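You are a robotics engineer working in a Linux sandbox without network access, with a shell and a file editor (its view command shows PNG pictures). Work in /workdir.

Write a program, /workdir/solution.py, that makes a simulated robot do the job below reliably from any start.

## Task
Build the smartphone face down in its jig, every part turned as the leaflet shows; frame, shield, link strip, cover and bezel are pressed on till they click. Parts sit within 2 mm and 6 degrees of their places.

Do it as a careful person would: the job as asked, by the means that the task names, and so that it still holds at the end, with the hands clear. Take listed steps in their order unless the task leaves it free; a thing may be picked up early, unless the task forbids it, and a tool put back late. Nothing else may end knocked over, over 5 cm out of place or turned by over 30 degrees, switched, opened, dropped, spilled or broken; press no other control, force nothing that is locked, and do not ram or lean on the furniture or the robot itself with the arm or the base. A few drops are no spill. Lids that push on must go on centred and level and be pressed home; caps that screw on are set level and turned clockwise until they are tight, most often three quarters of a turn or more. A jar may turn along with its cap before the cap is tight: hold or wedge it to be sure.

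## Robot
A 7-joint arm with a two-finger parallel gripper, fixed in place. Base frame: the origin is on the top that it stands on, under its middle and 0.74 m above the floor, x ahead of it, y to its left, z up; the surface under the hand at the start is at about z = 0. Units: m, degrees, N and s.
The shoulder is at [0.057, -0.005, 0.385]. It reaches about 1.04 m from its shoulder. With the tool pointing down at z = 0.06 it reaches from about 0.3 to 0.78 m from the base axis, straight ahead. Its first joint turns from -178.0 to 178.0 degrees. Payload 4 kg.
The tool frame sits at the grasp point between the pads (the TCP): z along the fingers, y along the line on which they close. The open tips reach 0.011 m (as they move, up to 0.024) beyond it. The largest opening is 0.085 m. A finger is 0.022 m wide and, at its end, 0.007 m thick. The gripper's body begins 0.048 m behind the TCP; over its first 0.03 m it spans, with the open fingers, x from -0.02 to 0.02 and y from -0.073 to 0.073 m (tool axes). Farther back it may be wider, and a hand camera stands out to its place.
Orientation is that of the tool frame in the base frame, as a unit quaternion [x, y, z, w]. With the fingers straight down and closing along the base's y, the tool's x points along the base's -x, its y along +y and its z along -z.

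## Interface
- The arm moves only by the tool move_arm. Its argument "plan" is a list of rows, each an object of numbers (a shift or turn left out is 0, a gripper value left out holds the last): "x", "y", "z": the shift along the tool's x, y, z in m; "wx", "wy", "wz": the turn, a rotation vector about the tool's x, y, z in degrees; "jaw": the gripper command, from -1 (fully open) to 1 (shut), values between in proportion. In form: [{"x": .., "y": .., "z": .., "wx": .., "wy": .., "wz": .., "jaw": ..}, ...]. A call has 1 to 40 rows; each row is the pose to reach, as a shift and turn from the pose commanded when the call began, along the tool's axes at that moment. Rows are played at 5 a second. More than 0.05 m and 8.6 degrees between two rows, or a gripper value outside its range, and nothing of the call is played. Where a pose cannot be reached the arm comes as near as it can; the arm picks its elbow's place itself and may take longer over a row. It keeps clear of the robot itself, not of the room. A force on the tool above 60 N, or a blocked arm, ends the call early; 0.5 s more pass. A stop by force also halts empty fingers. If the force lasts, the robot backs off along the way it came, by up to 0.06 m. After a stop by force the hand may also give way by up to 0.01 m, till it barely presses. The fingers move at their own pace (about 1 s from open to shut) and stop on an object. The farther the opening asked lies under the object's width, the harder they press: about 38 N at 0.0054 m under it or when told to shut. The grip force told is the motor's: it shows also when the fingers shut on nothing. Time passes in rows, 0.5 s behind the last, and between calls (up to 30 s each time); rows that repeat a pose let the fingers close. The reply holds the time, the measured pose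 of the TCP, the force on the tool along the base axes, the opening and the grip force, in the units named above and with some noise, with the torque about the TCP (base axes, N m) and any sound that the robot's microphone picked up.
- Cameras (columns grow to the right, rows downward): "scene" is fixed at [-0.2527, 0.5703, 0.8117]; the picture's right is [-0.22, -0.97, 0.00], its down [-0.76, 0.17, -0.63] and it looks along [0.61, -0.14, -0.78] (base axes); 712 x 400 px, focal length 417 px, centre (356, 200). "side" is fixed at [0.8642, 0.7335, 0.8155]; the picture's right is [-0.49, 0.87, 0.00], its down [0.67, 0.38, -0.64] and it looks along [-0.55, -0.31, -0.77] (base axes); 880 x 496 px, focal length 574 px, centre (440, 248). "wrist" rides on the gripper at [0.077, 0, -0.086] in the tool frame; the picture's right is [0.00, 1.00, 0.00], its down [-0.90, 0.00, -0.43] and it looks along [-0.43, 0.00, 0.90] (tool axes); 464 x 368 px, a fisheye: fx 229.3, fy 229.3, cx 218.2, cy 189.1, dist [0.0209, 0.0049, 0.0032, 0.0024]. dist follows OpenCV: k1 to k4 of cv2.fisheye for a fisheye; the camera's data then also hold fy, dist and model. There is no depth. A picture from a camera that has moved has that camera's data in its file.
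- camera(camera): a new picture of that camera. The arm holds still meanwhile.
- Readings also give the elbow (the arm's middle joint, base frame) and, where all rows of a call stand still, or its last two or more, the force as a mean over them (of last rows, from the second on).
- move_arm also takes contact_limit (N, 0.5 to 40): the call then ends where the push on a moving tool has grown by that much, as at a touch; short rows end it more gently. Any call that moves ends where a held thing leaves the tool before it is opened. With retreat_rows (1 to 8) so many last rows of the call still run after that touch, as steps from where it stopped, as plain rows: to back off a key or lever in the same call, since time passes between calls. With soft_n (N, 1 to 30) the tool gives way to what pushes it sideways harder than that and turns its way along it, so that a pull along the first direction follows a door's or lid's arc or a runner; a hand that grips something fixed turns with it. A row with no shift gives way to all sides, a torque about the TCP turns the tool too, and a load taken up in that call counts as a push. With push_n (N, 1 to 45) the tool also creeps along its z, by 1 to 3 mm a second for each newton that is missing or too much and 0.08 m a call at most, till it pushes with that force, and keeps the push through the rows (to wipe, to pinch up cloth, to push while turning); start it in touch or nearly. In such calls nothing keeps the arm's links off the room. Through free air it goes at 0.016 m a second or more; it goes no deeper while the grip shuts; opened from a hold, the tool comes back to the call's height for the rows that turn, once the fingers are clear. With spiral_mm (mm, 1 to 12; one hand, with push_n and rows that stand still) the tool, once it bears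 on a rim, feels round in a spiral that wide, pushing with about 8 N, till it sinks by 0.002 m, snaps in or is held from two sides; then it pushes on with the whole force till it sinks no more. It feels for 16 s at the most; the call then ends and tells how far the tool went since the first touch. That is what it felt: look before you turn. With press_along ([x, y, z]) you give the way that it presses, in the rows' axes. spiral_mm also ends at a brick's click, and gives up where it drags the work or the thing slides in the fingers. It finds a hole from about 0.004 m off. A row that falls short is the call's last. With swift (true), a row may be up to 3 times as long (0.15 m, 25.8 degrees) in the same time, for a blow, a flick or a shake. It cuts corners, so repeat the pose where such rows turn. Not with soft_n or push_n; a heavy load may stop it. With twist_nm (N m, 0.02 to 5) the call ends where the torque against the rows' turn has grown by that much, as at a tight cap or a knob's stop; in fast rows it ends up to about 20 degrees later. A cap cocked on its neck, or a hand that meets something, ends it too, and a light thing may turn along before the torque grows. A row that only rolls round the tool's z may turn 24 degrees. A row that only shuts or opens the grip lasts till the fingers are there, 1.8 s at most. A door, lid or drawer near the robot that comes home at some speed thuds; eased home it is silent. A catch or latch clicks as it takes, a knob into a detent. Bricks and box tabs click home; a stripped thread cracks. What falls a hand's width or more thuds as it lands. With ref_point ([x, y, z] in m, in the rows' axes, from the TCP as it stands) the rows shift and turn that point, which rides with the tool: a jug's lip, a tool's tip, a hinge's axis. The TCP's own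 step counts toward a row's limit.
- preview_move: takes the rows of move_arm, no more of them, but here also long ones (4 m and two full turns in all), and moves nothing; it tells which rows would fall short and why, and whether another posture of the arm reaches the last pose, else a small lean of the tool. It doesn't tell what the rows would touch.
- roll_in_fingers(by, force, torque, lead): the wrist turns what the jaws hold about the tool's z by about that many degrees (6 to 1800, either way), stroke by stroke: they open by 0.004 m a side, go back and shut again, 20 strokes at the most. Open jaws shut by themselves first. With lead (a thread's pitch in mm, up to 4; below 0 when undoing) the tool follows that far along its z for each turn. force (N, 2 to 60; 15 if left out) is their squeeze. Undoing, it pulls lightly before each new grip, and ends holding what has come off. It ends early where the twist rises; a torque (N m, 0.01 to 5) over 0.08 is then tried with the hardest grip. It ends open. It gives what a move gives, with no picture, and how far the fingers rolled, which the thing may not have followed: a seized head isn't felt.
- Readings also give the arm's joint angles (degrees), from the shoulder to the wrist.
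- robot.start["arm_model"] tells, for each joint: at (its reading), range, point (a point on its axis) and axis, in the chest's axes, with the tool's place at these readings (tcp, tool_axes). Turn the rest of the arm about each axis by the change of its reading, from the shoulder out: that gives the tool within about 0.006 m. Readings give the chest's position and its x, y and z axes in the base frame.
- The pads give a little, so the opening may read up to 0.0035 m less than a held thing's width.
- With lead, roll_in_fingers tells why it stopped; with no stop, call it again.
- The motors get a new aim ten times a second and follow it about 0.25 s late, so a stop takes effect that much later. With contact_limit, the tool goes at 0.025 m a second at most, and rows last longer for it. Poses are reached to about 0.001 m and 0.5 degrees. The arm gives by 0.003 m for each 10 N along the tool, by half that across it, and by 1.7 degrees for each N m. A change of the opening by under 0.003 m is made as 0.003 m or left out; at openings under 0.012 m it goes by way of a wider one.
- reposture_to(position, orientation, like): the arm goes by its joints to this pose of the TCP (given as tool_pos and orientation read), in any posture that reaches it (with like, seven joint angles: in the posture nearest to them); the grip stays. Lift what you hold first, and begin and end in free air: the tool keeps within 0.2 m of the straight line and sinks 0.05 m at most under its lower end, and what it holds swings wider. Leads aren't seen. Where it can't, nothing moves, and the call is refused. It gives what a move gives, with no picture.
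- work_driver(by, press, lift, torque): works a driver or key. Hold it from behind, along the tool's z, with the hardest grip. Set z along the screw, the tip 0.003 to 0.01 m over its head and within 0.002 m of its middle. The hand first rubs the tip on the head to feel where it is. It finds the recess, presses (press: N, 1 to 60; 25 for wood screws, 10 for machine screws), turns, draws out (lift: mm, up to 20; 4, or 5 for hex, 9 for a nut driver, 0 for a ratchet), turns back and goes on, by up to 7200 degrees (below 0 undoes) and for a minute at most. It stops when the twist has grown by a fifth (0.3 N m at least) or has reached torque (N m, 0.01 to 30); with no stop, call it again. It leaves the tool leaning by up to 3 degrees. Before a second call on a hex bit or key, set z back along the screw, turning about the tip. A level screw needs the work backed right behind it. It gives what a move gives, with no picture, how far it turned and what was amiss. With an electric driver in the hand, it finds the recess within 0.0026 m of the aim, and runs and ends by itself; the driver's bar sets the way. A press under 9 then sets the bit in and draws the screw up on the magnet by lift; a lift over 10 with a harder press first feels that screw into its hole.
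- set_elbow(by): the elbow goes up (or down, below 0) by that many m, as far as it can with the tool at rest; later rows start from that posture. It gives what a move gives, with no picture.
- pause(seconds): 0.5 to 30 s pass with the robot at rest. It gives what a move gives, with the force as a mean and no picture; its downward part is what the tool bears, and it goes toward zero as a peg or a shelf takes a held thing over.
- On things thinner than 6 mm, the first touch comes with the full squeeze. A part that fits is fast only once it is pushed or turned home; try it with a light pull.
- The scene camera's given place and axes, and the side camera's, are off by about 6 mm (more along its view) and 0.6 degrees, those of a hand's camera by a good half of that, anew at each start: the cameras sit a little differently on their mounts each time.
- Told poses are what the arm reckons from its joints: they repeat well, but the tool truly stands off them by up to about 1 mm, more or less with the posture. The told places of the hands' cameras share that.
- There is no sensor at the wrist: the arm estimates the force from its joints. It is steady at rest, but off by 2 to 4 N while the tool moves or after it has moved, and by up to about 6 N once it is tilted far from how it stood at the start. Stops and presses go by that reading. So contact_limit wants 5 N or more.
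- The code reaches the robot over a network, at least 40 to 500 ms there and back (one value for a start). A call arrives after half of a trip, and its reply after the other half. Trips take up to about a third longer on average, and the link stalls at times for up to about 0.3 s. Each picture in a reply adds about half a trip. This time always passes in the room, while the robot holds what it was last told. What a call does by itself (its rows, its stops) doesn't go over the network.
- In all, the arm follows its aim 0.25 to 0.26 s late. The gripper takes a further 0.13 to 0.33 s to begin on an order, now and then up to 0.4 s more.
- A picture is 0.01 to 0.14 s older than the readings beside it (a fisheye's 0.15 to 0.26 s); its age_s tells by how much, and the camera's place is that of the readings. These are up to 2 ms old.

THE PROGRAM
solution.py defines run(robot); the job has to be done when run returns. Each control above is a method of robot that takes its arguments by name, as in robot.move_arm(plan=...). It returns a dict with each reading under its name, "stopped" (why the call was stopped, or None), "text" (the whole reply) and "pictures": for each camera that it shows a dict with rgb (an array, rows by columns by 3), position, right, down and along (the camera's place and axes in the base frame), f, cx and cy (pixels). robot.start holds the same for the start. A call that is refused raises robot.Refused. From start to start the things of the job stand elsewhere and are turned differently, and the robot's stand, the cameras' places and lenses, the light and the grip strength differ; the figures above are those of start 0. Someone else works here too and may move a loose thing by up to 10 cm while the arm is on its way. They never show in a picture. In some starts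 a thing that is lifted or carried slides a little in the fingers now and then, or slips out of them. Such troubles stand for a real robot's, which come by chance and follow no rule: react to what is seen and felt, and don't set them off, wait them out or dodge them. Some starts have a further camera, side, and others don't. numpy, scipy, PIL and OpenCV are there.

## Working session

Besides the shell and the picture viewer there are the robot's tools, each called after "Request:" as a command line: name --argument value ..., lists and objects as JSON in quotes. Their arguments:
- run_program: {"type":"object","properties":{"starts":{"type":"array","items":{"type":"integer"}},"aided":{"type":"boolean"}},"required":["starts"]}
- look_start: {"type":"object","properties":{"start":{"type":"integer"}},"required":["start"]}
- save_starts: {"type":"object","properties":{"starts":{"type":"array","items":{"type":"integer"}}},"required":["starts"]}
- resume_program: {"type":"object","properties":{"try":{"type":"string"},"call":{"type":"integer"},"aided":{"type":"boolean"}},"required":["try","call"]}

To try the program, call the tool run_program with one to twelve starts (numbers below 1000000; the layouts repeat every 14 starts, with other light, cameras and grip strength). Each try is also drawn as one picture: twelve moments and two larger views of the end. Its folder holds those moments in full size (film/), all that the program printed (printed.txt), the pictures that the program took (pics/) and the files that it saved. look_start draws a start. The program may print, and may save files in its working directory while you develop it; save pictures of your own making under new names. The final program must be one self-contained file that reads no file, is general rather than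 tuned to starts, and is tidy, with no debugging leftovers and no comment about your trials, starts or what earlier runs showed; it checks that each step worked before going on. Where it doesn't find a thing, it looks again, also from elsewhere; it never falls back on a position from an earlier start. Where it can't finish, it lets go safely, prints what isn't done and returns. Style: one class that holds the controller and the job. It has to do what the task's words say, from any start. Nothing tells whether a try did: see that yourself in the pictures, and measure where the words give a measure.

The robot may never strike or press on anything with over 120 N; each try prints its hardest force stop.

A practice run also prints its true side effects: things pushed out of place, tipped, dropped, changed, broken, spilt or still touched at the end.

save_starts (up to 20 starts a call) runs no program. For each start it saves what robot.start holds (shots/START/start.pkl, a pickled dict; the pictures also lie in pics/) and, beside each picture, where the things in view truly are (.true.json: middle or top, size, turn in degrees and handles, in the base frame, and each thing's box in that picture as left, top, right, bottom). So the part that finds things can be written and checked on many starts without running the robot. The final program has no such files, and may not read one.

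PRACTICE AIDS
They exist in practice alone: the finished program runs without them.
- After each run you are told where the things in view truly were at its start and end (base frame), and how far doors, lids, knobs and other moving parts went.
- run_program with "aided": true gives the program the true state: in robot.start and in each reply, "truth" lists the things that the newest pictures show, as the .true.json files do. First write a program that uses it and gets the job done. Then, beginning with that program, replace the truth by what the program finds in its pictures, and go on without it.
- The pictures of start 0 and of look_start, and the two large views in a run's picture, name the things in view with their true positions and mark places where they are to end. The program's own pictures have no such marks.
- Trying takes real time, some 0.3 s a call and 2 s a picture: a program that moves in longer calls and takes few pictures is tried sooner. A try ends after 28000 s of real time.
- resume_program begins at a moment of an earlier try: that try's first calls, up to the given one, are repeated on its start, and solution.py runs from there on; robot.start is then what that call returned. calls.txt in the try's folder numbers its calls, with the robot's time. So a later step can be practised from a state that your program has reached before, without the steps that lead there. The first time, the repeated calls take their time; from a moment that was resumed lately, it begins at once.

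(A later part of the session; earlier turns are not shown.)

```bash
cd /workdir; ls; wc -l src/*; cat src/00_head.py src/10_init.py src/20_vision.py
```

```text
ba.py
body.py
cal0.npy
cal0.py
cal1.npy
cal1.py
dev.py
e_g1.py
e_g2.py
e_g3.py
e_id.py
e_job.py
e_survey.py
e_x1.py
e_x2.py
e_x3.py
e_x4.py
e_x5.py
lg.sh
lib0.py
lib1.py
ls.sh
lt.sh
meas.py
mk.py
mkvar.py
off.py
off2.py
pics
runs
sh.py
shots
solution.py
src
start0
t1.py
t2.py
t3.py
t4.py
t5.py
tmp
truth.py
viz.py
   97 src/00_head.py
   35 src/10_init.py
  324 src/20_vision.py
  187 src/30_arm.py
  199 src/40_find.py
   60 src/50_plan.py
  145 src/60_job.py
    4 src/90_run.py
 1051 total
"""Builds the smartphone in its jig, in the order and the turn that the leaflet shows."""
import contextlib
import itertools

import cv2
import numpy as np
from scipy.spatial.transform import Rotation

MM = 1e-3
DEG = np.pi / 180

# Typical look of each surface, and how far its hue may stray.
COLOURS = {
    'table': ((130, 157, 138), .06), 'tray': ((86, 108, 148), .11), 'dark': ((60, 61, 61), .09),
    'grey': ((175, 177, 178), .06), 'white': ((225, 222, 212), .06), 'red': ((190, 75, 63), .2),
    'orange': ((215, 145, 85), .15), 'yellow': ((222, 192, 62), .18), 'gold': ((215, 185, 85), .2),
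    'copper': ((200, 120, 65), .19), 'teal': ((68, 142, 128), .13), 'green': ((62, 120, 82), .14),
    'blue': ((48, 88, 145), .15), 'slate': ((85, 85, 85), .07),
}

# The stands that are moulded into the small tray, by the part that each is made for: (x, y, width, length) in mm.
STANDS = {
    'battery': (-95, 48, 43, 46), 'main board': (-5, 62, 43, 21), 'shield': (68, 62, 15, 16),
    'bezel': (-80, -14, 25, 12), 'loudspeaker': (-10, 0, 12, 12), 'charging board': (44, 0, 16, 12),
    'link strip': (108, -28, 8, 60), 'earpiece': (-108, -62, 17, 12), 'gold camera': (-58, -62, 10, 12),
    'silver camera': (-10, -62, 12, 12), 'motor': (40, -62, 10, 12),
}

# Each thing is a stack of plates: (x, y, width, length, bottom, top, colour), in mm from the middle of
# its underside, with y toward the top end of the phone. A length of 0 makes the plate a disc.
MODELS = {
    'jig': [(0, 0, 100, 166, 0, 13.3, 'slate'), (0, 0, 48, 112, 13.3, 20, 'red')]
    + [(a * 32.4, b * 57, 3.6, 20, 13.3, 26, 'white') for a in (-1, 1) for b in (-1, 1)]
    + [(a * 24.2, b * 65.3, 13, 3.4, 13.3, 26, 'white') for a in (-1, 1) for b in (-1, 1)],
    'display': [(0, 0, 60, 126, 0, 3, 'dark'), (0, 0, 55.3, 121.3, 3, 3, 'grey'), (0, 2.8, 46.5, 54.8, 3, 3, 'orange'),
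                (0, -46.9, 22.2, 20.3, 3, 3, 'orange'), (0, -45, 9, 7.2, 3, 3, 'dark'), (0, 54.2, 5.8, 0, 3, 3, 'dark')],
    'frame': [(0, 0, 60, 126, 0, 2.5, 'grey')]
    + [(a * 17.7, -14.35, 8.8, 46.2, 2.5, 2.5, 'yellow') for a in (-1, 1)]
    + [(a * 27.55, 0, 1.6, 123.4, 2.5, 5, 'dark') for a in (-1, 1)]
    + [(0, y, 53.5, 1.6, 2.5, 5, 'dark') for y in (-60.9, -43.3, 14.6, 43.7, 60.9)]
    + [(x, y, 1.6, 16, 2.5, 5, 'dark') for x, y in ((-10.35, -52.1), (12.4, -52.1), (-4.45, 52.3), (10.6, 52.3))],
    'motor': [(0, 0, 12.7, 14.8, 0, 5.8, 'grey'), (0, 0, 8.8, 0, 5.8, 5.8, 'red')],
    'charging board': [(0, 0, 20.1, 14.8, 0, 3, 'blue'), (-1.1, -4, 8.7, 6.8, 3, 4.7, 'grey'),
                       (0, 4.2, 10.1, 4, 3, 4.5, 'dark'), (0, 4.2, 8, 1.4, 4.5, 4.5, 'gold')],
    'loudspeaker': [(0, 0, 14.8, 14.8, 0, 5.7, 'dark'), (0, 0, 10.7, 11.3, 5.7, 5.7, 'grey'),
                    (0, 0, 7.6, 8.3, 5.7, 5.7, 'dark')],
    'silver camera': [(0, 0, 14.5, 14.6, 0, 5.4, 'grey'), (0, 0, 11, 0, 5.4, 7.2, 'dark')],
    'gold camera': [(0, 0, 12.6, 14.6, 0, 5.2, 'gold'), (0, 0, 8.2, 0, 5.2, 7, 'dark')],
    'earpiece': [(0, 0, 20.7, 14.7, 0, 6, 'white'), (0, 0, 14.5, 4.8, 6, 6, 'dark')],
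    'main board': [(0, 0, 52.3, 26.2, 0, 3.5, 'green'), (-15.6, 0, 15.6, 16.6, 3.5, 5.6, 'dark'),
                   (3, 4.5, 8, 9.2, 3.5, 4.2, 'dark'), (17, -3, 13.8, 13.8, 3.5, 4.4, 'grey'),
                   (1, -8.5, 10.1, 4, 3.5, 4.5, 'dark'), (1, -8.5, 8, 1.4, 4.5, 4.5, 'gold')],
    'battery': [(0, 0, 52.1, 54.7, 0, 5, 'dark'), (0, 23, 51.8, 8.7, 5, 5, 'yellow')],
    'shield': [(0, 0, 18.5, 19.5, 0, 2.8, 'copper')],
    'link strip': [(0, 0, 10, 62.6, 0, 1.5, 'orange')] + [(0, b * 34.1, 11.8, 5.8, 0, 2.4, 'grey') for b in (-1, 1)],
    'cover': [(0, 0, 60, 126, 0, 9, 'teal'), (10.6, 52.3, 27, 11, 9, 11, 'dark')],
    'bezel': [(0, 0, 30.1, 14.1, 0, 4.2, 'dark')] + [(a * 7.5, 0, 10.3, 0, 4.2, 4.2, 'grey') for a in (-1, 1)]
    + [(a * 7.5, 0, 8.2, 0, 4.2, 4.2, 'dark') for a in (-1, 1)],
    'small tray': [(0, 0, 300, 210, 0, 4, 'tray')] + [(*stand, 4, 11, 'tray') for stand in STANDS.values()]
    + [(a * 147.5, 0, 5, 210, 0, 11, 'tray') for a in (-1, 1)] + [(0, b * 102.5, 300, 5, 0, 11, 'tray') for b in (-1, 1)],
    'large tray': [(0, 0, 300, 190, 0, 4, 'tray'), (0, 0, 50, 116, 4, 11, 'tray'), (92, 0, 50, 116, 4, 11, 'tray')]
    + [(a * 147.5, 0, 5, 190, 0, 11, 'tray') for a in (-1, 1)] + [(0, b * 92.5, 300, 5, 0, 11, 'tray') for b in (-1, 1)],
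}

# The steps of the leaflet: each part, what it sits on, and where on that (mm). All are turned as the jig is.
STEPS = {
    'display': ('jig', (0, 0, 20)),
    'frame': ('display', (0, 0, 3)),
    'motor': ('frame', (20, -52.1, 2.5)),
    'charging board': ('frame', (1, -52.1, 2.5)),
    'loudspeaker': ('frame', (-18.95, -52.1, 2.5)),
    'silver camera': ('frame', (19.05, 52.3, 2.5)),
    'gold camera': ('frame', (3.05, 52.3, 2.5)),
    'earpiece': ('frame', (-16, 52.3, 2.5)),
    'main board': ('frame', (0, 29.15, 2.5)),
    'battery': ('frame', (0, -14.3, 2.5)),
    'shield': ('main board', (-15.6, 0, 4.7)),
    'link strip': ('main board', (1, -42.8, 4.8)),
    'cover': ('frame', (0, 0, 2.5)),
    'bezel': ('cover', (10.6, 52.3, 9.4)),
}
# In how many turns a thing looks the same.
SYMMETRY = {'loudspeaker': 4, 'silver camera': 4, 'motor': 2, 'gold camera': 2, 'earpiece': 2, 'shield': 2,
            'link strip': 2, 'bezel': 2, 'small tray': 2, 'large tray': 2}
# How high a part's sides are, where that is more than its lowest plate (mm).
FLANKS = {'charging board': 4.6, 'link strip': 1.5}
CLICKING = ('frame', 'shield', 'link strip', 'cover', 'bezel')

FACE_DOWN = np.diag([-1.0, 1.0, -1.0, 1.0])
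CAMERA = np.array([.077, 0, -.086])
SIGHT = np.array([-np.sin(17 * DEG), 0, np.cos(17 * DEG)])
PAD = np.array([0, 0, .02])
CRUISE = .048
PLAY = .008
RELEASE = .004
BLUNT = .0023
LEAFLET = np.array([.21, .1485, .002])


class Trouble(Exception):
    """A step went wrong in a way that a new attempt may mend."""


class OutOfReach(Trouble):
    """The arm cannot get to a pose."""


class PhoneBuilder:
    """The controller of the arm and the job that it does."""

    def __init__(self, robot):
        self.robot = robot
        self.models = {name: self.build_model(plates) for name, plates in MODELS.items()}
        self.poses = {}
        self.done = []
        self.overview = []
        self.table = 0.0
        self.snaps = 0
        self.cameras = [name for name in robot.start['pictures'] if name != 'wrist']
        self.held = self.grip = self.leaflet = None
        self.mount = np.eye(4)
        self.balance = np.ones(3, np.float32)
        chain, chest = robot.start['arm_model'], np.array(robot.start['chest position'])
        axes = np.array(chain['axis'])
        self.chain = list(zip(np.array(chain['point']) + chest, axes / np.linalg.norm(axes, axis=1)[:, None],
                              np.radians(chain['at'])))
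        self.limits = np.radians(chain['range'])
        self.chain_end = self.pose(chain['tcp'] + chest, Rotation.from_matrix(np.transpose(chain['tool_axes'])).as_rotvec())
        self.shoulder = np.append(self.chain[0][0][:2], chest[2])
        self.note(robot.start)
        self.aim = self.tool

    # ------------------------------------------------------------------ geometry

    @staticmethod
    def pose(position=(0, 0, 0), turn=(0, 0, 0)):
        """A 4 x 4 pose from a position and a rotation vector."""
        matrix = np.eye(4)
        matrix[:3, :3] = cv2.Rodrigues(np.array(turn, float))[0]
        matrix[:3, 3] = position
        return matrix

    @staticmethod
    def apply(pose, points):
        return points @ pose[:3, :3].T + pose[:3, 3]

    @staticmethod
    def turn_of(pose):
        return Rotation.from_matrix(pose[:3, :3]).as_rotvec()

    @staticmethod
    def yaw_of(pose):
        return np.arctan2(pose[1, 0] - pose[0, 1], pose[0, 0] + pose[1, 1])

    @staticmethod
    def tilt_of(pose):
        return np.arccos(min(1, abs(pose[2, 2])))

    def level(self, pose):
        return self.pose(pose[:3, 3], (0, 0, self.yaw_of(pose)))

    def shifted(self, pose, shift):
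        return self.pose(shift) @ pose

    def gap(self, first, second):
        """The shift and the turn that lead from the first pose to the second, along the axes of the first."""
        between = np.linalg.inv(first) @ second
        return between[:3, 3], self.turn_of(between)

    # ------------------------------------------------------------------ models

    def build_model(self, plates):
        """Turns a stack of plates into boxes, and into sample points on the edges that show from above."""
        shape = np.array([plate[:6] for plate in plates], float) * MM
        disc = shape[:, 3] == 0
        shape[disc, 3] = shape[disc, 2]
        half = shape[:, 2:4] / 2
        solid = shape[:, 5] > shape[:, 4]
        model = dict(shape=shape, disc=disc, colours=[plate[6] for plate in plates],
                     size=np.append(2 * (abs(shape[:, :2]) + half).max(0), shape[:, 5].max()),
                     middles=np.c_[shape[:, :2], shape[:, 4:6].mean(1)][solid],
                     halves=np.c_[half * np.where(disc, .8, 1)[:, None], (shape[:, 5] - shape[:, 4]) / 2][solid])
        spacing = np.clip(model['size'][:2].mean() / 40, .7 * MM, 4 * MM)
        points, normals, owners = [], [], []
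        for index, middle in enumerate(shape[:, :2]):
            if disc[index]:
                angles = np.linspace(0, 2 * np.pi, int(2 * np.pi * half[index, 0] / spacing) + 4, endpoint=False)
                outward = np.c_[np.cos(angles), np.sin(angles)]
                rim = outward * half[index]
            else:
                rim, outward = [], []
                for normal in np.array([(1, 0), (-1, 0), (0, 1), (0, -1)]):
                    side = abs(normal[::-1]) * half[index]
                    run = .88 * side.sum() - .5 * MM
                    for share in np.linspace(-1, 1, int(2 * run / spacing) + 1) if run > spacing / 2 else ():
                        rim.append(normal * half[index] + abs(normal[::-1]) * run * share)
                        outward.append(normal)
            points += list(middle + np.array(rim))
            normals += list(outward)
            owners += [index] * len(rim)
        points, normals, owners = np.array(points), np.array(normals, float), np.array(owners)
        inner = self.top_plate(model, points - .25 * MM * normals)
        outer = self.top_plate(model, points + .25 * MM * normals)
        names = np.array(model['colours'] + [''])
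        keep = (inner == owners) & (names[inner] != names[outer]) & ((outer < 0) | (shape[outer, 5] <= shape[inner, 5]))
        inner, outer = inner[keep], outer[keep]
        rgb = np.array([COLOURS[name][0] for name in model['colours']], float)
        step = (rgb[outer] - rgb[inner]) * (outer >= 0)[:, None]
        model.update(points=np.c_[points[keep], shape[inner, 5]], normals=np.c_[normals[keep], np.zeros(keep.sum())],
                     feet=np.where(outer < 0, shape[inner, 4], shape[outer, 5]), inner=names[inner], outline=outer < 0,
                     step=step / np.maximum(np.linalg.norm(step, axis=1), 1)[:, None])
        return model

    @staticmethod
    def top_plate(model, points):
        """For each point of the plan view, the index of the plate that shows there, or -1."""
        found = np.full(points.shape[:-1], -1)
        for index in np.argsort(model['shape'][:, 5], kind='stable'):
            offset = abs(points - model['shape'][index, :2]) / (model['shape'][index, 2:4] / 2)
            found[(np.linalg.norm(offset, axis=-1) if model['disc'][index] else offset.max(-1)) <= 1] = index
        return found

    def boxes_of(self, name, pose):
        return pose, self.models[name]['middles'], self.models[name]['halves']

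    @staticmethod
    def tip_reach(width):
        """How far the finger tips stand beyond the grasp point at an opening."""
        return np.sqrt((57.5 * MM) ** 2 - (width / 2 - 5.5 * MM) ** 2) - 33.2 * MM

    def hand_boxes(self, tool, width):
        """The fingers, their links and the gripper's body."""
        tip, inner = self.tip_reach(width), width / 2
        middles = [(0, 0, -.098)]
        halves = [(.038, .04, .05)]
        for side in (-1, 1):
            middles += [(0, side * (inner + .0035), tip - .019), (0, side * (inner + .011), tip - .036),
                        (0, side * (inner + .03) / 2 + side * .008, tip - .068)]
            halves += [(.011, .0035, .019), (.012, .011, .014), (.02, (inner + .04) / 2, .024)]
        return tool, np.array(middles), np.array(halves)

    def hidden(self, points, eye, bodies, margin=0.0):
        """Which of the points lie behind one of the bodies (pose, box middles, box half sizes), seen from the eye."""
        result = np.zeros(len(points), bool)
        for pose, middles, halves in bodies:
            back = np.linalg.inv(pose)
            start = self.apply(back, points)
            ray = self.apply(back, eye) - start
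            ray[abs(ray) < 1e-9] = 1e-9
            grown = halves + (margin, margin, 0)
            low = (middles - grown - start[:, None]) / ray[:, None]
            high = (middles + grown - start[:, None]) / ray[:, None]
            enter, leave = np.minimum(low, high).max(2), np.maximum(low, high).min(2)
            result |= (leave > np.maximum(enter, 0) + .002).any(1)
        return result

    # ------------------------------------------------------------------ pictures

    def view_of(self, picture, hand=None):
        view = dict(picture, image=picture['rgb'] * (self.balance if hand else np.float32(1)), hand=hand, mounted=np.eye(4))
        view['mounted'][:3] = np.c_[picture['right'], picture['down'], picture['along'], picture['position']]
        return view

    def eye_of(self, view):
        return view['mounted'] @ self.mount if view['hand'] else view['mounted']

    def project(self, view, points):
        """The pixels of points in the base frame, and whether they are in the picture."""
        eye = self.eye_of(view)
        local = (points - eye[:3, 3]) @ eye[:3, :3]
        radius = np.hypot(local[..., 0], local[..., 1]) + 1e-12
        angle = np.arctan2(radius, local[..., 2])
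        if view.get('model') == 'fisheye':
            scale = angle * np.polyval(np.append(view['dist'][::-1], 1), angle ** 2) / radius
        else:
            scale = 1 / np.maximum(local[..., 2], 1e-3)
        pixels = local[..., :2] * scale[..., None] * (view['f'], view.get('fy', view['f'])) + (view['cx'], view['cy'])
        rows, columns = view['image'].shape[:2]
        inside = (pixels > 3).all(-1) & (pixels < (columns - 4, rows - 4)).all(-1) & (angle < 57 * DEG)
        return pixels, inside

    @staticmethod
    def sample(view, pixels):
        flat = pixels.reshape(len(pixels), -1, 2).astype(np.float32)
        values = cv2.remap(view['image'], flat, None, cv2.INTER_CUBIC, borderMode=cv2.BORDER_REPLICATE)
        return values.reshape(pixels.shape[:-1] + (3,))

    @staticmethod
    def hue_of(rgb):
        red, green, blue = np.moveaxis(np.asarray(rgb, np.float32), -1, 0)
        mean = (red + green + blue) / 3 + 12
        return np.stack([(red - green) / mean, ((red + green) / 2 - blue) / mean], -1) * .7

    def likeness(self, rgb, colour):
        """How well pixels match a colour, from 0 to 1. Bright metal loses its hue in a highlight."""
        typical, spread = COLOURS[colour]
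        match = 1 / (1 + (((self.hue_of(rgb) - self.hue_of(typical)) / spread) ** 2).sum(-1) ** 2 / 2)
        light = rgb.mean(-1)
        if colour == 'dark':
            return match * np.clip((135 - light) / 55, 0, 1)
        if colour == 'slate':
            return match * np.clip((185 - light) / 50, 0, 1)
        if colour in ('grey', 'white'):
            return match * np.clip((light - 60) / 55, 0, 1)
        if colour in ('gold', 'copper'):
            return np.maximum(match, np.clip((light - 190) / 40, 0, 1) * np.clip((rgb[..., 0] - rgb[..., 2]) / 30, 0, 1))
        return match

    # ------------------------------------------------------------------ fitting a model to pictures

    def match_edges(self, name, pose, view, reach, bodies):
        """Looks for each visible edge point of a model within reach pixels of where the pose puts it.

        Returns the points, how the edge's pixel offset grows as they move, the offsets found and their weights.
        """
        model, eye = self.models[name], self.eye_of(view)[:3, 3]
        normals = model['normals'] @ pose[:3, :3].T
        tops = self.apply(pose, model['points'])
        feet = self.apply(pose, np.c_[model['points'][:, :2], model['feet']])
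        facing = ((eye - tops) * normals).sum(1) > 0
        black = np.isin(model['inner'], ('dark', 'slate', 'tray'))
        points = np.where((facing & black)[:, None], feet, tops)
        pixels, inside = self.project(view, points)
        slope = np.stack([self.project(view, points + axis)[0] - pixels for axis in np.eye(3) * 1e-5], -1) / 1e-5
        along = np.einsum('nij,nj->ni', slope, np.cross(pose[:3, 2], normals))
        along /= np.linalg.norm(along, axis=1)[:, None]
        across = along[:, ::-1] * (-1, 1)
        gradient = np.einsum('ni,nij->nj', across, slope)
        flank = abs((gradient * (tops - feet)).sum(1)) * (facing & ~black)
        trust = np.where(flank > 3.5, .25, np.exp(-(flank / .8) ** 2))
        seen = inside & (trust > .1) & ~self.hidden(points + normals * .1 * MM, eye, [self.boxes_of(name, pose)])
        seen[seen] = ~self.hidden(points[seen], eye, bodies, .6 * MM)
        if view['hand']:
            seen[seen] = ~self.hidden(points[seen], eye, [view['hand']], -.6 * MM if name == self.held else 2 * MM)
        if not seen.any():
            return np.zeros((0, 3)), np.zeros((0, 3)), np.zeros(0), np.zeros(0), np.zeros(0)
        offsets = np.arange(-reach - 2, reach + 2.01, .25)
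        lines = pixels[seen, None] + across[seen, None] * offsets[:, None]
        profile = sum(self.sample(view, lines + along[seen, None] * side) for side in (-1, 0, 1)) / 3
        change = profile[:, 12:-4] - profile[:, 4:-12]
        strength = np.where(model['outline'][seen, None], np.linalg.norm(change, axis=2),
                            np.einsum('nsc,nc->ns', change, model['step'][seen]))
        belongs = np.zeros(strength.shape)
        for colour in set(model['inner'][seen]):
            rows = model['inner'][seen] == colour
            within, beyond = self.likeness(profile[rows, 2:-14], colour), self.likeness(profile[rows, 14:-2], colour)
            belongs[rows] = .25 + .75 * np.clip(within * (1.4 - beyond), 0, 1)
        offsets = offsets[8:-8]
        peak = np.zeros(strength.shape, bool)
        peak[:, 1:-1] = (strength[:, 1:-1] >= strength[:, :-2]) & (strength[:, 1:-1] > strength[:, 2:])
        merit = peak * np.sqrt(np.maximum(strength, 0)) * belongs * np.exp(-.5 * (offsets / reach) ** 2)
        rows, best = np.arange(len(merit)), np.clip(merit.argmax(1), 1, len(offsets) - 2)
        before, at, after = (strength[rows, best + k] for k in (-1, 0, 1))
        found = offsets[best] + .125 * np.clip((after - before) / np.maximum(2 * at - before - after, 1e-6), -1, 1)
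        clear = peak[rows, best] * np.clip((at - 6) / 22, 0, 1) * np.sqrt(belongs[rows, best])
        return points[seen], gradient[seen], found, clear * trust[seen], trust[seen]

    def fit(self, name, pose, views, spread, reaches=(6, 4, 3, 2, 2), bodies=(), calibrate=False):
        """Moves a pose till the model's edges lie on those in the views; with calibrate, the hand camera too.

        spread tells how far it may be off: along its x, y and z in mm, then about them in degrees.
        Returns the pose and the share of the visible edges that agree with it.
        """
        prior = 1 / (np.array(spread) * np.repeat((MM, DEG), 3)) ** 2
        if calibrate:
            prior = np.r_[prior, [(5 * MM) ** -2] * 3, [(.5 * DEG) ** -2] * 3]
        centre = self.pose((0, 0, self.models[name]['points'][:, 2].mean()))
        first = now = pose @ centre
        share = 0.0
        for reach in reaches:
            terms = []
            for view in views:
                points, gradient, *rest = self.match_edges(name, now @ np.linalg.inv(centre), view, reach, bodies)
                moves = [np.c_[gradient @ frame[:3, :3], np.cross(points - frame[:3, 3], gradient) @ frame[:3, :3]]
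                         for frame in (now, self.eye_of(view))]
                terms.append((np.c_[moves[0], -moves[1]][:, :len(prior)], *rest))
            jacobian, found, weight, trust = map(np.concatenate, zip(*terms))
            if trust.sum() < 12:
                return pose, 0.0
            strayed = np.concatenate(self.gap(first, now) + self.gap(np.eye(4), self.mount))[:len(prior)]
            step = np.zeros(len(prior))
            for scale in np.array([.5, .35, .25, .25]) * reach:
                weighted = jacobian.T * (weight / (1 + ((found - jacobian @ step) / scale) ** 2))
                step = np.linalg.solve(weighted @ jacobian + np.diag(prior), weighted @ found - prior * strayed)
            now = now @ self.pose(step[:3], step[3:6])
            if calibrate:
                self.mount = self.mount @ self.pose(step[6:9], step[9:])
            share = (weight * (abs(found - jacobian @ step) < .8)).sum() / trust.sum()
        return now @ np.linalg.inv(centre), share

    def colour_score(self, name, pose, views, bodies=()):
        """How well the colours on a thing's top agree with the views, from 0 to 1."""
        model = self.models[name]
        grid = np.stack(np.meshgrid(*[np.linspace(-.46, .46, 31) * side for side in model['size'][:2]]), -1).reshape(-1, 2)
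        plates = self.top_plate(model, grid)
        points = self.apply(pose, np.c_[grid, model['shape'][plates, 5] + .1 * MM])[plates >= 0]
        colours = np.array(model['colours'])[plates[plates >= 0]]
        matches = {colour: [] for colour in set(colours)}
        for view in views:
            pixels, seen = self.project(view, points)
            seen &= ~self.hidden(points, self.eye_of(view)[:3, 3], list(bodies) + ([view['hand']] if view['hand'] else []))
            rgb = self.sample(view, pixels[None])[0]
            for colour in matches:
                matches[colour] += list(self.likeness(rgb[seen & (colours == colour)], colour))
        means = [(np.mean(values), np.sqrt(len(values))) for values in matches.values() if values]
        if not means:
            return 0.0
        means, weights = np.array(means).T
        return float(np.exp(np.average(np.log(means + .02), weights=weights)))

    def plan_view(self, view, centre, radius, height, cell):
        """The picture as seen straight from above on a level plane, and where it shows that plane."""
        steps = np.arange(-radius, radius, cell)
        points = np.stack(np.broadcast_arrays(centre[0] + steps[None], centre[1] + steps[:, None], height), -1)
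        pixels, seen = self.project(view, points)
        if view['hand']:
            coarse = points[::4, ::4]
            blocked = self.hidden(coarse.reshape(-1, 3), self.eye_of(view)[:3, 3], [view['hand']], 2 * MM)
            seen &= ~np.kron(blocked.reshape(coarse.shape[:2]), np.ones((4, 4), bool))[:len(steps), :len(steps)]
        return self.sample(view, pixels), seen, points

    def candidates(self, name, view, centre, radius, height, count=3):
        """The likeliest level poses of a thing with its top near a height, by its pattern of colours: (score, pose)."""
        model = self.models[name]
        size = model['size']
        cell = max(.9 * MM, size[:2].mean() / 45)
        span = np.hypot(*size[:2]) / 2 + 4 * cell
        rgb, seen, points = self.plan_view(view, centre, radius + span, height, cell)
        colours = sorted(set(model['colours']))
        maps = {colour: np.where(seen, self.likeness(rgb, colour), .25).astype(np.float32) for colour in colours}
        reach = int(span / cell)
        grid = np.stack(np.meshgrid(*[np.arange(-reach, reach + 1) * cell] * 2), -1)
        best = yaws = 0
        for yaw in np.arange(0, 360, 8 if size[:2].max() > .04 else 15) * DEG:
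            local = grid @ self.pose(turn=(0, 0, yaw))[:2, :2]
            plates = self.top_plate(model, local)
            beyond = (abs(local) - size[:2] / 2).max(-1)
            ring = (beyond > cell) & (beyond < 4 * cell)
            total = weights = 0
            for colour in colours:
                own = np.append(np.array(model['colours']) == colour, False)[plates]
                other = (ring | (plates >= 0)) & ~own
                if own.any():
                    kernel = (own / own.sum() - .7 * other / other.sum()).astype(np.float32)
                    weight = own.sum() ** .25
                    total = total + weight * np.log(np.maximum(cv2.matchTemplate(maps[colour], kernel, cv2.TM_CCORR), 0) + .05)
                    weights += weight
            score = np.exp(total / weights)
            yaws, best = np.where(score > best, yaw, yaws), np.maximum(score, best)
        found = []
        for _ in range(count):
            row, column = np.unravel_index(best.argmax(), best.shape)
            place = points[row + reach, column + reach] - (0, 0, model['points'][:, 2].mean())
            found.append((float(best[row, column]), self.pose(place, (0, 0, yaws[row, column]))))
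            cv2.circle(best, (int(column), int(row)), int(size[:2].min() / cell * .6) + 1, 0, -1)
        return found
```

```bash
cd /workdir; cat src/30_arm.py src/40_find.py
```

```text
    # ------------------------------------------------------------------ the arm's reach

    def forward(self, joints):
        """The tool's pose at these joint angles, and a point and the axis of each joint."""
        pose, points, axes = np.eye(4), [], []
        for (point, axis, zero), angle in zip(self.chain, joints):
            points.append(self.apply(pose, point))
            axes.append(pose[:3, :3] @ axis)
            step = self.pose(turn=axis * (angle - zero))
            step[:3, 3] = point - step[:3, :3] @ point
            pose = pose @ step
        return pose @ self.chain_end, np.array(points), np.array(axes)

    def wrist_of(self, tool):
        """Where the wrist's middle is, seen from the shoulder."""
        return tool[:3, 3] - .3095 * tool[:3, 2] - self.shoulder

    def postures(self, tool):
        """Joint angles with the elbow up that reach a pose clear of their stops and of the leaflet, best first."""
        wrist = self.wrist_of(tool)
        if not .247 < np.linalg.norm(wrist) < .729:
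            return
        bearing, free = np.arctan2(wrist[1], wrist[0]), [0, 1, 3, 4, 5, 6]
        for swivel in np.array([0, -.3, .3, -.6, -.9]) * (1 if bearing > 0 else -1):
            joints = np.array([bearing, .6, swivel, 1.6, 0, .9, self.yaw_of(tool @ FACE_DOWN) - bearing + np.pi])
            for _ in range(40):
                pose, points, axes = self.forward(joints)
                error = np.r_[tool[:3, 3] - pose[:3, 3], .3 * cv2.Rodrigues(tool[:3, :3] @ pose[:3, :3].T)[0].ravel()]
                if np.linalg.norm(error) < 1e-4:
                    joints = (joints + np.pi) % (2 * np.pi) - np.pi
                    inside = (joints > self.limits[:, 0] + 3 * DEG) & (joints < self.limits[:, 1] - 3 * DEG)
                    if inside.all() and self.leaflet_gap(joints) > .025:
                        yield joints
                    break
                jacobian = np.c_[np.cross(axes, pose[:3, 3] - points), .3 * axes].T[:, free]
                step = jacobian.T @ np.linalg.solve(jacobian @ jacobian.T + 1e-5 * np.eye(6), error)
                joints[free] += step * min(1, .4 / abs(step).max())
                joints[3] = max(joints[3], .05)

    def reaches(self, tool):
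        return next(self.postures(tool), None) is not None

    def leaflet_gap(self, joints):
        """How far the forearm, the hand and its camera stay from the leaflet."""
        if self.leaflet is None:
            return 1.0
        tool, points, _ = self.forward(joints)
        wrist = self.wrist_of(tool) + self.shoulder
        balls = np.r_[np.linspace(points[3], wrist, 5), np.linspace(wrist, self.apply(tool, np.array([0, 0, -.02])), 6),
                      [self.apply(tool, CAMERA)]]
        beyond = abs(self.apply(np.linalg.inv(self.leaflet), balls)) - LEAFLET
        return (np.linalg.norm(np.maximum(beyond, 0), axis=1) - np.r_[[.05] * 5, [.06] * 6, .03]).min()

    def hand_points(self, width):
        """The corners of the hand and of its camera, along the tool's axes."""
        _, middles, halves = self.hand_boxes(None, width)
        corners = np.array(list(itertools.product((-1, 1), repeat=3)))
        return np.r_[(middles[:, None] + halves[:, None] * corners).reshape(-1, 3), CAMERA + .022 * corners]

    def lowest(self, tool):
        """The height of the lowest point of the hand and of what it holds."""
        points = self.hand_points(self.width)
        if self.held:
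            corners = np.array(list(itertools.product((-.5, .5), (-.5, .5), (0, 1)))) * self.models[self.held]['size']
            points = np.r_[points, self.apply(self.grip, corners)]
        return self.apply(tool, points)[:, 2].min()

    def lifted(self, tool):
        """The pose, raised as far as it takes to pass over all that lies on the table."""
        return self.shifted(tool, (0, 0, max(0, CRUISE - self.lowest(tool))))

    # ------------------------------------------------------------------ moving

    def note(self, reply):
        self.tool = self.pose(reply['tool_pos'], Rotation.from_quat(reply['orientation']).as_rotvec())
        self.joints = np.radians(reply['joint angles'])
        self.width, self.force = reply['width'], np.array(reply.get('mean force', reply['force']))
        self.reply = reply
        if self.held:
            self.poses[self.held] = self.tool @ self.grip

    def command(self, control, **arguments):
        """Uses one of the robot's controls and keeps the readings that come back."""
        try:
            self.note(getattr(self.robot, control)(**arguments))
        except self.robot.Refused as refusal:
            raise OutOfReach(f'{control} was refused: {refusal}') from None
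        self.snaps += self.reply['text'].count('snap')
        if self.reply['stopped']:
            self.aim = self.tool
        if self.held and ('left the tool' in (self.reply['stopped'] or '') or self.reply['gripper_force'] < 1.5):
            name, self.held = self.held, None
            raise Trouble(f'the {name} slipped out of the fingers')

    def follow(self, poses, **options):
        """Moves the tool through poses, one for each row, and keeps track of the pose that the arm is aiming at."""
        rows = [dict(zip(('x', 'y', 'z', 'wx', 'wy', 'wz'), np.r_[shift, turn / DEG].tolist()))
                for shift, turn in (self.gap(self.aim, pose) for pose in poses)]
        self.command('move_arm', plan=rows, **options)
        if not self.reply['stopped']:
            self.aim = poses[-1]
            if np.linalg.norm(self.gap(self.tool, self.aim)[0]) > .008 + .0006 * np.linalg.norm(self.force):
                self.aim = self.tool

    def glide(self, target, step=.025, rest=0, **options):
        """Moves the tool in a straight line, by a step for each row, and lets it rest there for some rows."""
        shift, turn = self.gap(self.aim, target)
        count = min(40 - rest, int(max(np.linalg.norm(shift) / step, np.linalg.norm(turn) / (7 * DEG))) + 1)
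        shares = np.minimum(np.arange(1, count + rest + 1) / count, 1)
        self.follow([self.aim @ self.pose(shift * share, turn * share) for share in shares], **options)

    def settle(self, target, tolerance=.3 * MM, tries=3):
        """Corrects the aim till the readings agree with the target."""
        for _ in range(tries):
            shift, turn = self.gap(self.tool, target)
            if np.linalg.norm(shift) < tolerance and np.linalg.norm(turn) < .4 * DEG:
                return
            self.glide(self.aim @ self.pose(.8 * shift, .8 * turn), rest=3)

    def swing(self, target, splits=3):
        """Goes to a pose by the joints, in several hops where one would sag or graze the leaflet."""
        for goal in self.postures(target):
            path = np.linspace(self.joints, goal, 9)[1:-1]
            sags = min(self.lowest(self.forward(joints)[0]) for joints in path) < CRUISE - 4 * MM
            grazes = min(self.leaflet_gap(joints) for joints in path) < .015
            middle = self.lifted(self.forward(path[3])[0])
            if grazes:
                middle = self.shifted(middle, .08 * self.leaflet[:3, 2])
            if splits and (sags or grazes) and self.reaches(middle):
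                self.swing(middle, splits - 1)
                return self.swing(target, splits - 1)
            try:
                self.command('reposture_to', position=target[:3, 3].tolist(), like=np.degrees(goal).tolist(),
                             orientation=Rotation.from_matrix(target[:3, :3]).as_quat().tolist())
            except OutOfReach:
                continue
            if self.reply['stopped'] or np.linalg.norm(self.gap(self.tool, target)[0]) > 5 * MM:
                self.aim = self.tool
                raise Trouble(f'the arm did not arrive: {self.reply["stopped"]}')
            self.aim = target
            return
        raise OutOfReach('the arm finds no way there')

    def travel(self, target):
        """Goes straight up to cruising height and then across to that height over a pose."""
        if self.lowest(self.tool) < CRUISE - 3 * MM:
            self.glide(self.lifted(self.aim), step=.012)
        self.swing(self.lifted(target))

    def open_to(self, width):
        self.command('move_arm', plan=[{'jaw': float(np.clip(1 - width / .0425, -1, 1))}])

    # ------------------------------------------------------------------ looking

    def picture(self):
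        """A picture from the hand camera, taken once the arm has come to rest."""
        self.command('pause', seconds=.5)
        picture = self.robot.camera(camera='wrist')['pictures']['wrist']
        return self.view_of(picture, self.hand_boxes(self.tool, self.width))

    def outward(self, point):
        """The axis to turn about so that fingers over a point lean away from the arm's base."""
        way = (point - self.shoulder)[:2]
        return np.array([way[1], -way[0], 0]) / np.linalg.norm(way)

    def spin_of(self, tool):
        """Roughly the last joint's angle at a pose."""
        wrist = self.wrist_of(tool)
        return (self.yaw_of(tool @ FACE_DOWN) - np.arctan2(wrist[1], wrist[0])) % (2 * np.pi) - np.pi

    def look_at(self, point, distance, side=0, spin=None):
        """Takes a picture of a point, from some degrees to one side, with the last joint near an angle."""
        spin = self.joints[6] if spin is None else spin
        sight = CAMERA + distance * self.pose(turn=(side * DEG, 0, 0))[:3, :3] @ SIGHT
        options = []
        for yaw, lean in itertools.product(range(0, 360, 10), (0, 12, 24, 36, 48, -12, -24)):
            tool = self.pose(turn=self.outward(point) * lean * DEG) @ self.pose(turn=(0, 0, yaw * DEG)) @ FACE_DOWN
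            tool = self.lifted(self.shifted(tool, point - self.apply(tool, sight)))
            eye = self.apply(tool, CAMERA) - point
            slant = max(0, np.arccos(eye[2] / np.linalg.norm(eye)) - 28 * DEG)
            options.append((abs(lean) * DEG + 1.5 * slant + .2 * abs(self.spin_of(tool) - spin), tool))
        for _, tool in sorted(options, key=lambda option: option[0]):
            with contextlib.suppress(OutOfReach):
                self.travel(tool)
                return dict(self.picture(), middle=point)
        raise OutOfReach('no place to look from')

    # ------------------------------------------------------------------ getting to know the bench

    def find_jig(self):
        """Finds the jig from afar and confirms it from above."""
        self.glide(self.shifted(self.tool, (0, 0, max(0, .38 - self.tool[2, 3]))))
        for bearing in (None, -50, 0, 50):
            if bearing is not None:
                self.swing(self.pose(self.shoulder + .4 * self.pose(turn=(0, 0, bearing * DEG))[:3, 0]) @ FACE_DOWN)
            found = [guess for view in self.fixed_views() + [self.picture()]
                     for guess in self.candidates('jig', view, (.35, 0), .6, PAD[2], 2)]
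            for _, guess in sorted(found, key=lambda guess: -guess[0])[:2]:
                with contextlib.suppress(OutOfReach):
                    view = self.look_at(guess[:3, 3], .47)
                    pose, share = self.sight_jig(view, guess)
                    if share > .4 and self.colour_score('jig', pose, [view]) > .35:
                        return pose
        raise Trouble('the jig is nowhere to be seen')

    def sight_jig(self, view, guess):
        pose = self.candidates('jig', view, guess[:3, 3], .13, PAD[2], 1)[0][1]
        return self.fit('jig', pose, [view], (20, 20, 10, 2, 2, 10), (10, 8, 6, 4, 3, 2))

    def calibrate(self, jig):
        """Learns from the jig how the hand camera truly sits and how it shows colours."""
        views, sightings = [], []
        first = 2.3 if self.joints[6] > 0 else -2.3
        for distance, side, share in ((.25, 0, 1), (.14, 15, 1), (.14, -15, .33), (.25, 0, -.33), (.14, 15, -.33), (.14, -15, -1)):
            views.append(self.look_at(self.apply(jig, PAD), distance, side, first * share))
            jig = self.level(self.sight_jig(views[-1], jig)[0])
            sightings.append(jig[:3, 3].copy())
        rows = [np.c_[np.eye(3), -self.eye_of(view)[:3, :3]] for view in views] + [np.eye(6)[2], .05 * np.eye(6)[3:]]
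        solution = np.linalg.lstsq(np.vstack(rows), np.concatenate(sightings + [np.zeros(4)]), rcond=None)[0]
        jig[:3, 3], self.mount = solution[:3], self.mount @ self.pose(solution[3:])
        jig, _ = self.fit('jig', jig, views, (5, 5, 1, .3, .3, 3), (6, 5, 4, 3, 2), calibrate=True)
        jig[2, 3] = self.feel_height(self.apply(jig, PAD)) - PAD[2]
        jig, share = self.fit('jig', self.level(jig), views, (5, 5, .005, .3, .3, 3), (5, 4, 3, 2, 2), calibrate=True)
        if share < .55:
            raise Trouble('the views of the jig do not agree')
        margin = np.stack(np.meshgrid((-.042, .042), np.linspace(-.06, .06, 30), .0135), -1).reshape(-1, 3)
        slate = np.median(np.vstack([self.colours_at(view, self.apply(jig, margin)) for view in views]), 0)
        self.balance = self.balance * np.float32(COLOURS['slate'][0] / slate * np.sqrt(slate.mean() / 85))
        label = np.stack(np.meshgrid(np.linspace(-.03, .03, 40), np.linspace(-.079, -.071, 8), .0135), -1).reshape(-1, 3)
        self.poses['jig'] = max((self.level(jig) @ self.pose(turn=(0, 0, turn)) for turn in (0, np.pi)), key=lambda end: sum(
            self.colours_at(view, self.apply(end, label)).mean(1).std() for view in views[::3]))
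        self.table = jig[2, 3]

    def colours_at(self, view, points):
        return self.sample(view, self.project(view, points)[0][None])[0]

    def feel_height(self, point):
        """The height at which the shut fingers touch a surface that is seen at a point."""
        self.open_to(0)
        tool = self.pose(point + (0, 0, self.tip_reach(0)), (0, 0, self.yaw_of(self.tool @ FACE_DOWN))) @ FACE_DOWN
        self.travel(tool)
        self.glide(self.shifted(tool, (0, 0, .008)), step=.008)
        self.glide(self.shifted(tool, (0, 0, -.012)), step=.6 * MM, contact_limit=6)
        touched = self.reply['stopped']
        height = self.tool[2, 3] - self.tip_reach(0)
        self.glide(self.lifted(self.tool), step=.012)
        self.open_to(.085)
        if not touched:
            raise Trouble('the fingers felt nothing where the jig was seen')
        return height

    def fixed_views(self):
        """New pictures from the cameras that stand in the room."""
        return [self.view_of(self.robot.camera(camera=name)['pictures'][name]) for name in self.cameras]

    def survey(self, rows=(-.04,)):
        """Looks over the bench on both sides of the jig."""
        self.overview = []
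        for y, x in itertools.product(rows, (0, -.22, -.44, .22, .44)):
            with contextlib.suppress(OutOfReach):
                self.overview.append(self.look_at(self.apply(self.poses['jig'], np.array([x, y, .01])), .27))

    def overview_of(self, pose, radius=.24):
        return [view for view in self.overview if np.linalg.norm((view['middle'] - pose[:3, 3])[:2]) < radius]

    def find_leaflet(self):
        """Finds the leaflet, which leans back behind the jig, by its pale face and the table round its foot."""
        lean = self.pose(turn=(62 * DEG, 0, 0)) @ self.pose((0, LEAFLET[1], 0))
        face = self.apply(lean, np.stack(np.meshgrid(np.linspace(-.2, .2, 15), (-.14, -.125, -.08), 0), -1).reshape(-1, 3))
        ground = np.array([(x, y, 0) for x in np.linspace(-.2, .2, 15) for y in (-.008, -.02)]
                          + [(a * x, y, 0) for a in (-1, 1) for x in (.22, .235) for y in (0, .01, .02)])
        options = np.array([self.poses['jig'] @ self.pose((x, y, 0), (0, 0, yaw * DEG)) for x, y, yaw in itertools.product(
            np.arange(-.12, .121, .015), np.arange(.11, .3, .01), range(-27, 28, 3))])
        points = np.einsum('nij,pj->npi', options[:, :3, :3], np.r_[face, ground]) + options[:, None, :3, 3]
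        score = 0
        for view in self.fixed_views() + self.overview:
            pixels, seen = self.project(view, points)
            rgb = self.sample(view, pixels)
            paleness = self.likeness(rgb, 'white') - self.likeness(rgb, 'table')
            score = score + (seen * paleness) @ np.r_[np.ones(len(face)), -np.ones(len(ground))]
        self.leaflet = options[np.argmax(score)] @ lean

    def find_trays(self):
        """Finds the two blue trays. The small one is known by the parts on its stands."""
        found = sorted((guess for view in self.overview for guess in self.candidates(
            'large tray', view, view['middle'], .12, .008, 1)), key=lambda guess: -guess[0])
        first = found[0][1]
        second = next((pose for _, pose in found if np.linalg.norm(pose[:3, 3] - first[:3, 3]) > .25), first)
        options = []
        for places in ((first, second), (second, first)):
            for name, pose in zip(('small tray', 'large tray'), places):
                pose[2, 3] = self.table
                self.poses[name], _ = self.fit(name, self.turned_like(name, pose, self.poses['jig']), self.overview_of(pose, .3),
                                               (15, 15, .01, .01, .01, 10), (14, 12, 9, 6, 4, 3, 2))
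            stocked = sum(self.colour_score(name, self.stand_of(name), self.overview_of(self.stand_of(name))) for name in STANDS)
            options.append((stocked, dict(self.poses)))
        self.poses = max(options, key=lambda option: option[0])[1]

    # ------------------------------------------------------------------ finding parts

    def bodies(self, *without):
        """The things that may hide others."""
        return [self.boxes_of(name, pose) for name, pose in self.poses.items() if name not in without and 'tray' not in name]

    def top_of(self, name, pose):
        return self.apply(pose, np.array([0, 0, self.models[name]['points'][:, 2].mean()]))

    def turned_like(self, name, pose, reference):
        """Of the turns in which a thing looks the same, the one nearest to a reference."""
        step = 2 * np.pi / SYMMETRY.get(name, 1)
        return pose @ self.pose(turn=(0, 0, step * round((self.yaw_of(reference) - self.yaw_of(pose)) / step)))

    def headroom(self, points, *without):
        """How far points lie above the table and above the things on it, each along its own up."""
        room = points[:, 2] - self.table
        for name, pose in self.poses.items():
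            if name not in without:
                local = (points - pose[:3, 3]) @ pose[:3, :3]
                over = (abs(local[:, :2]) < self.models[name]['size'][:2] / 2).all(1)
                if over.any():
                    plates = self.top_plate(self.models[name], local[over, :2])
                    tops = np.append(self.models[name]['shape'][:, 5], -1)[plates]
                    room[over] = np.minimum(room[over], local[over, 2] - tops)
        return room

    def stand_of(self, name):
        return self.poses['small tray'] @ self.pose(np.r_[STANDS[name][:2], 11] * MM)

    def rating(self, name, pose, share, views):
        """How well a pose is borne out. What shows within the outline of a larger part may be print on it."""
        inside = any((abs(self.gap(self.poses[other], pose)[0][:2]) < self.models[other]['size'][:2] / 2).all()
                     for other in STEPS if other in self.poses and other != name)
        small = self.models[name]['size'][:2].max() < .1
        return share * self.colour_score(name, pose, views, self.bodies(name)) * (.4 if inside and small else 1)

    def guesses(self, name):
        """The poses in which the overview may show a part, best first."""
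        found = sorted((guess for view in self.overview for guess in self.candidates(
            name, view, view['middle'], .16, self.table + .015, 2)), key=lambda guess: -guess[0])
        tries = [(pose, (8, 8, 5, 8, 8, 10), 0) for _, pose in found[:6]]
        if name in STANDS:
            tries.insert(0, (self.stand_of(name), (4, 4, .2, .2, .2, 2), .5))
        rated = []
        for pose, spread, bonus in tries:
            if all(np.linalg.norm(pose[:2, 3] - other[:2, 3]) > .008 for _, other in rated):
                views = self.overview_of(pose)
                pose, share = self.fit(name, pose, views, spread, bodies=self.bodies(name) if name == 'cover' else ())
                rated.append(((self.rating(name, pose, share, views) + .1 * bonus) * (1 + bonus), pose))
        return [pose for _, pose in sorted(rated, key=lambda guess: -guess[0])]

    def take_stock(self):
        """Notes where the overview shows each loose part."""
        for name in sorted(set(STEPS) - set(self.done), key=lambda name: (name == 'cover', -self.models[name]['size'].prod())):
            self.poses[name] = self.turned_like(name, self.guesses(name)[0], self.poses['jig'])

    def refine(self, name, starts, views):
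        """The best fit to close views from some starting poses: (rating, pose). Lying flat is the likelier way."""
        bodies = [self.boxes_of(other, pose) for other, pose in self.poses.items()
                  if other != name and (other in self.done or other in STEPS and name == 'cover')]
        if name == 'shield':
            starts = list(starts) + [pose @ self.pose(turn=(0, 0, np.pi / 2)) for pose in starts]
        rated = []
        for start in starts:
            pose, share = self.fit(name, start, views, (8, 8, 8, 20, 20, 12), (10, 8, 6, 4, 3, 2, 2), bodies)
            rated.append((share * self.colour_score(name, pose, views, bodies), pose))
            if self.tilt_of(pose) < 9 * DEG:
                pose, share = self.fit(name, self.level(pose), views, (2, 2, 2, .05, .05, 3), (3, 2, 2), bodies)
                rated.append((1.05 * share * self.colour_score(name, pose, views, bodies), pose))
        rating, pose = max(rated, key=lambda entry: entry[0])
        return rating, self.turned_like(name, pose, self.poses['jig'])

    def inspect(self, name, guess, spin=None):
        """Looks closely at a place from two sides: (rating, pose, views)."""
        size = self.models[name]['size']
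        point, distance = self.top_of(name, guess), .135 + .2 * max(0, size[:2].max() - .03)
        views = [self.look_at(point, distance, side, spin) for side in (-17, 17)]
        starts = [pose for _, pose in self.candidates(name, views[0], point, .02, point[2], 1)] + [guess]
        return (*self.refine(name, starts, views), views)

    def locate(self, name):
        """Finds a loose part precisely, looking farther afield where it is not at its last known place."""
        plan = self.plan_grip(name, self.seat_of(name))
        rating, self.poses[name], views = self.inspect(name, self.poses[name], plan and self.spin_of(self.poses[name] @ plan['hold']))
        self.log('RATING', name, rating)
        return views
```

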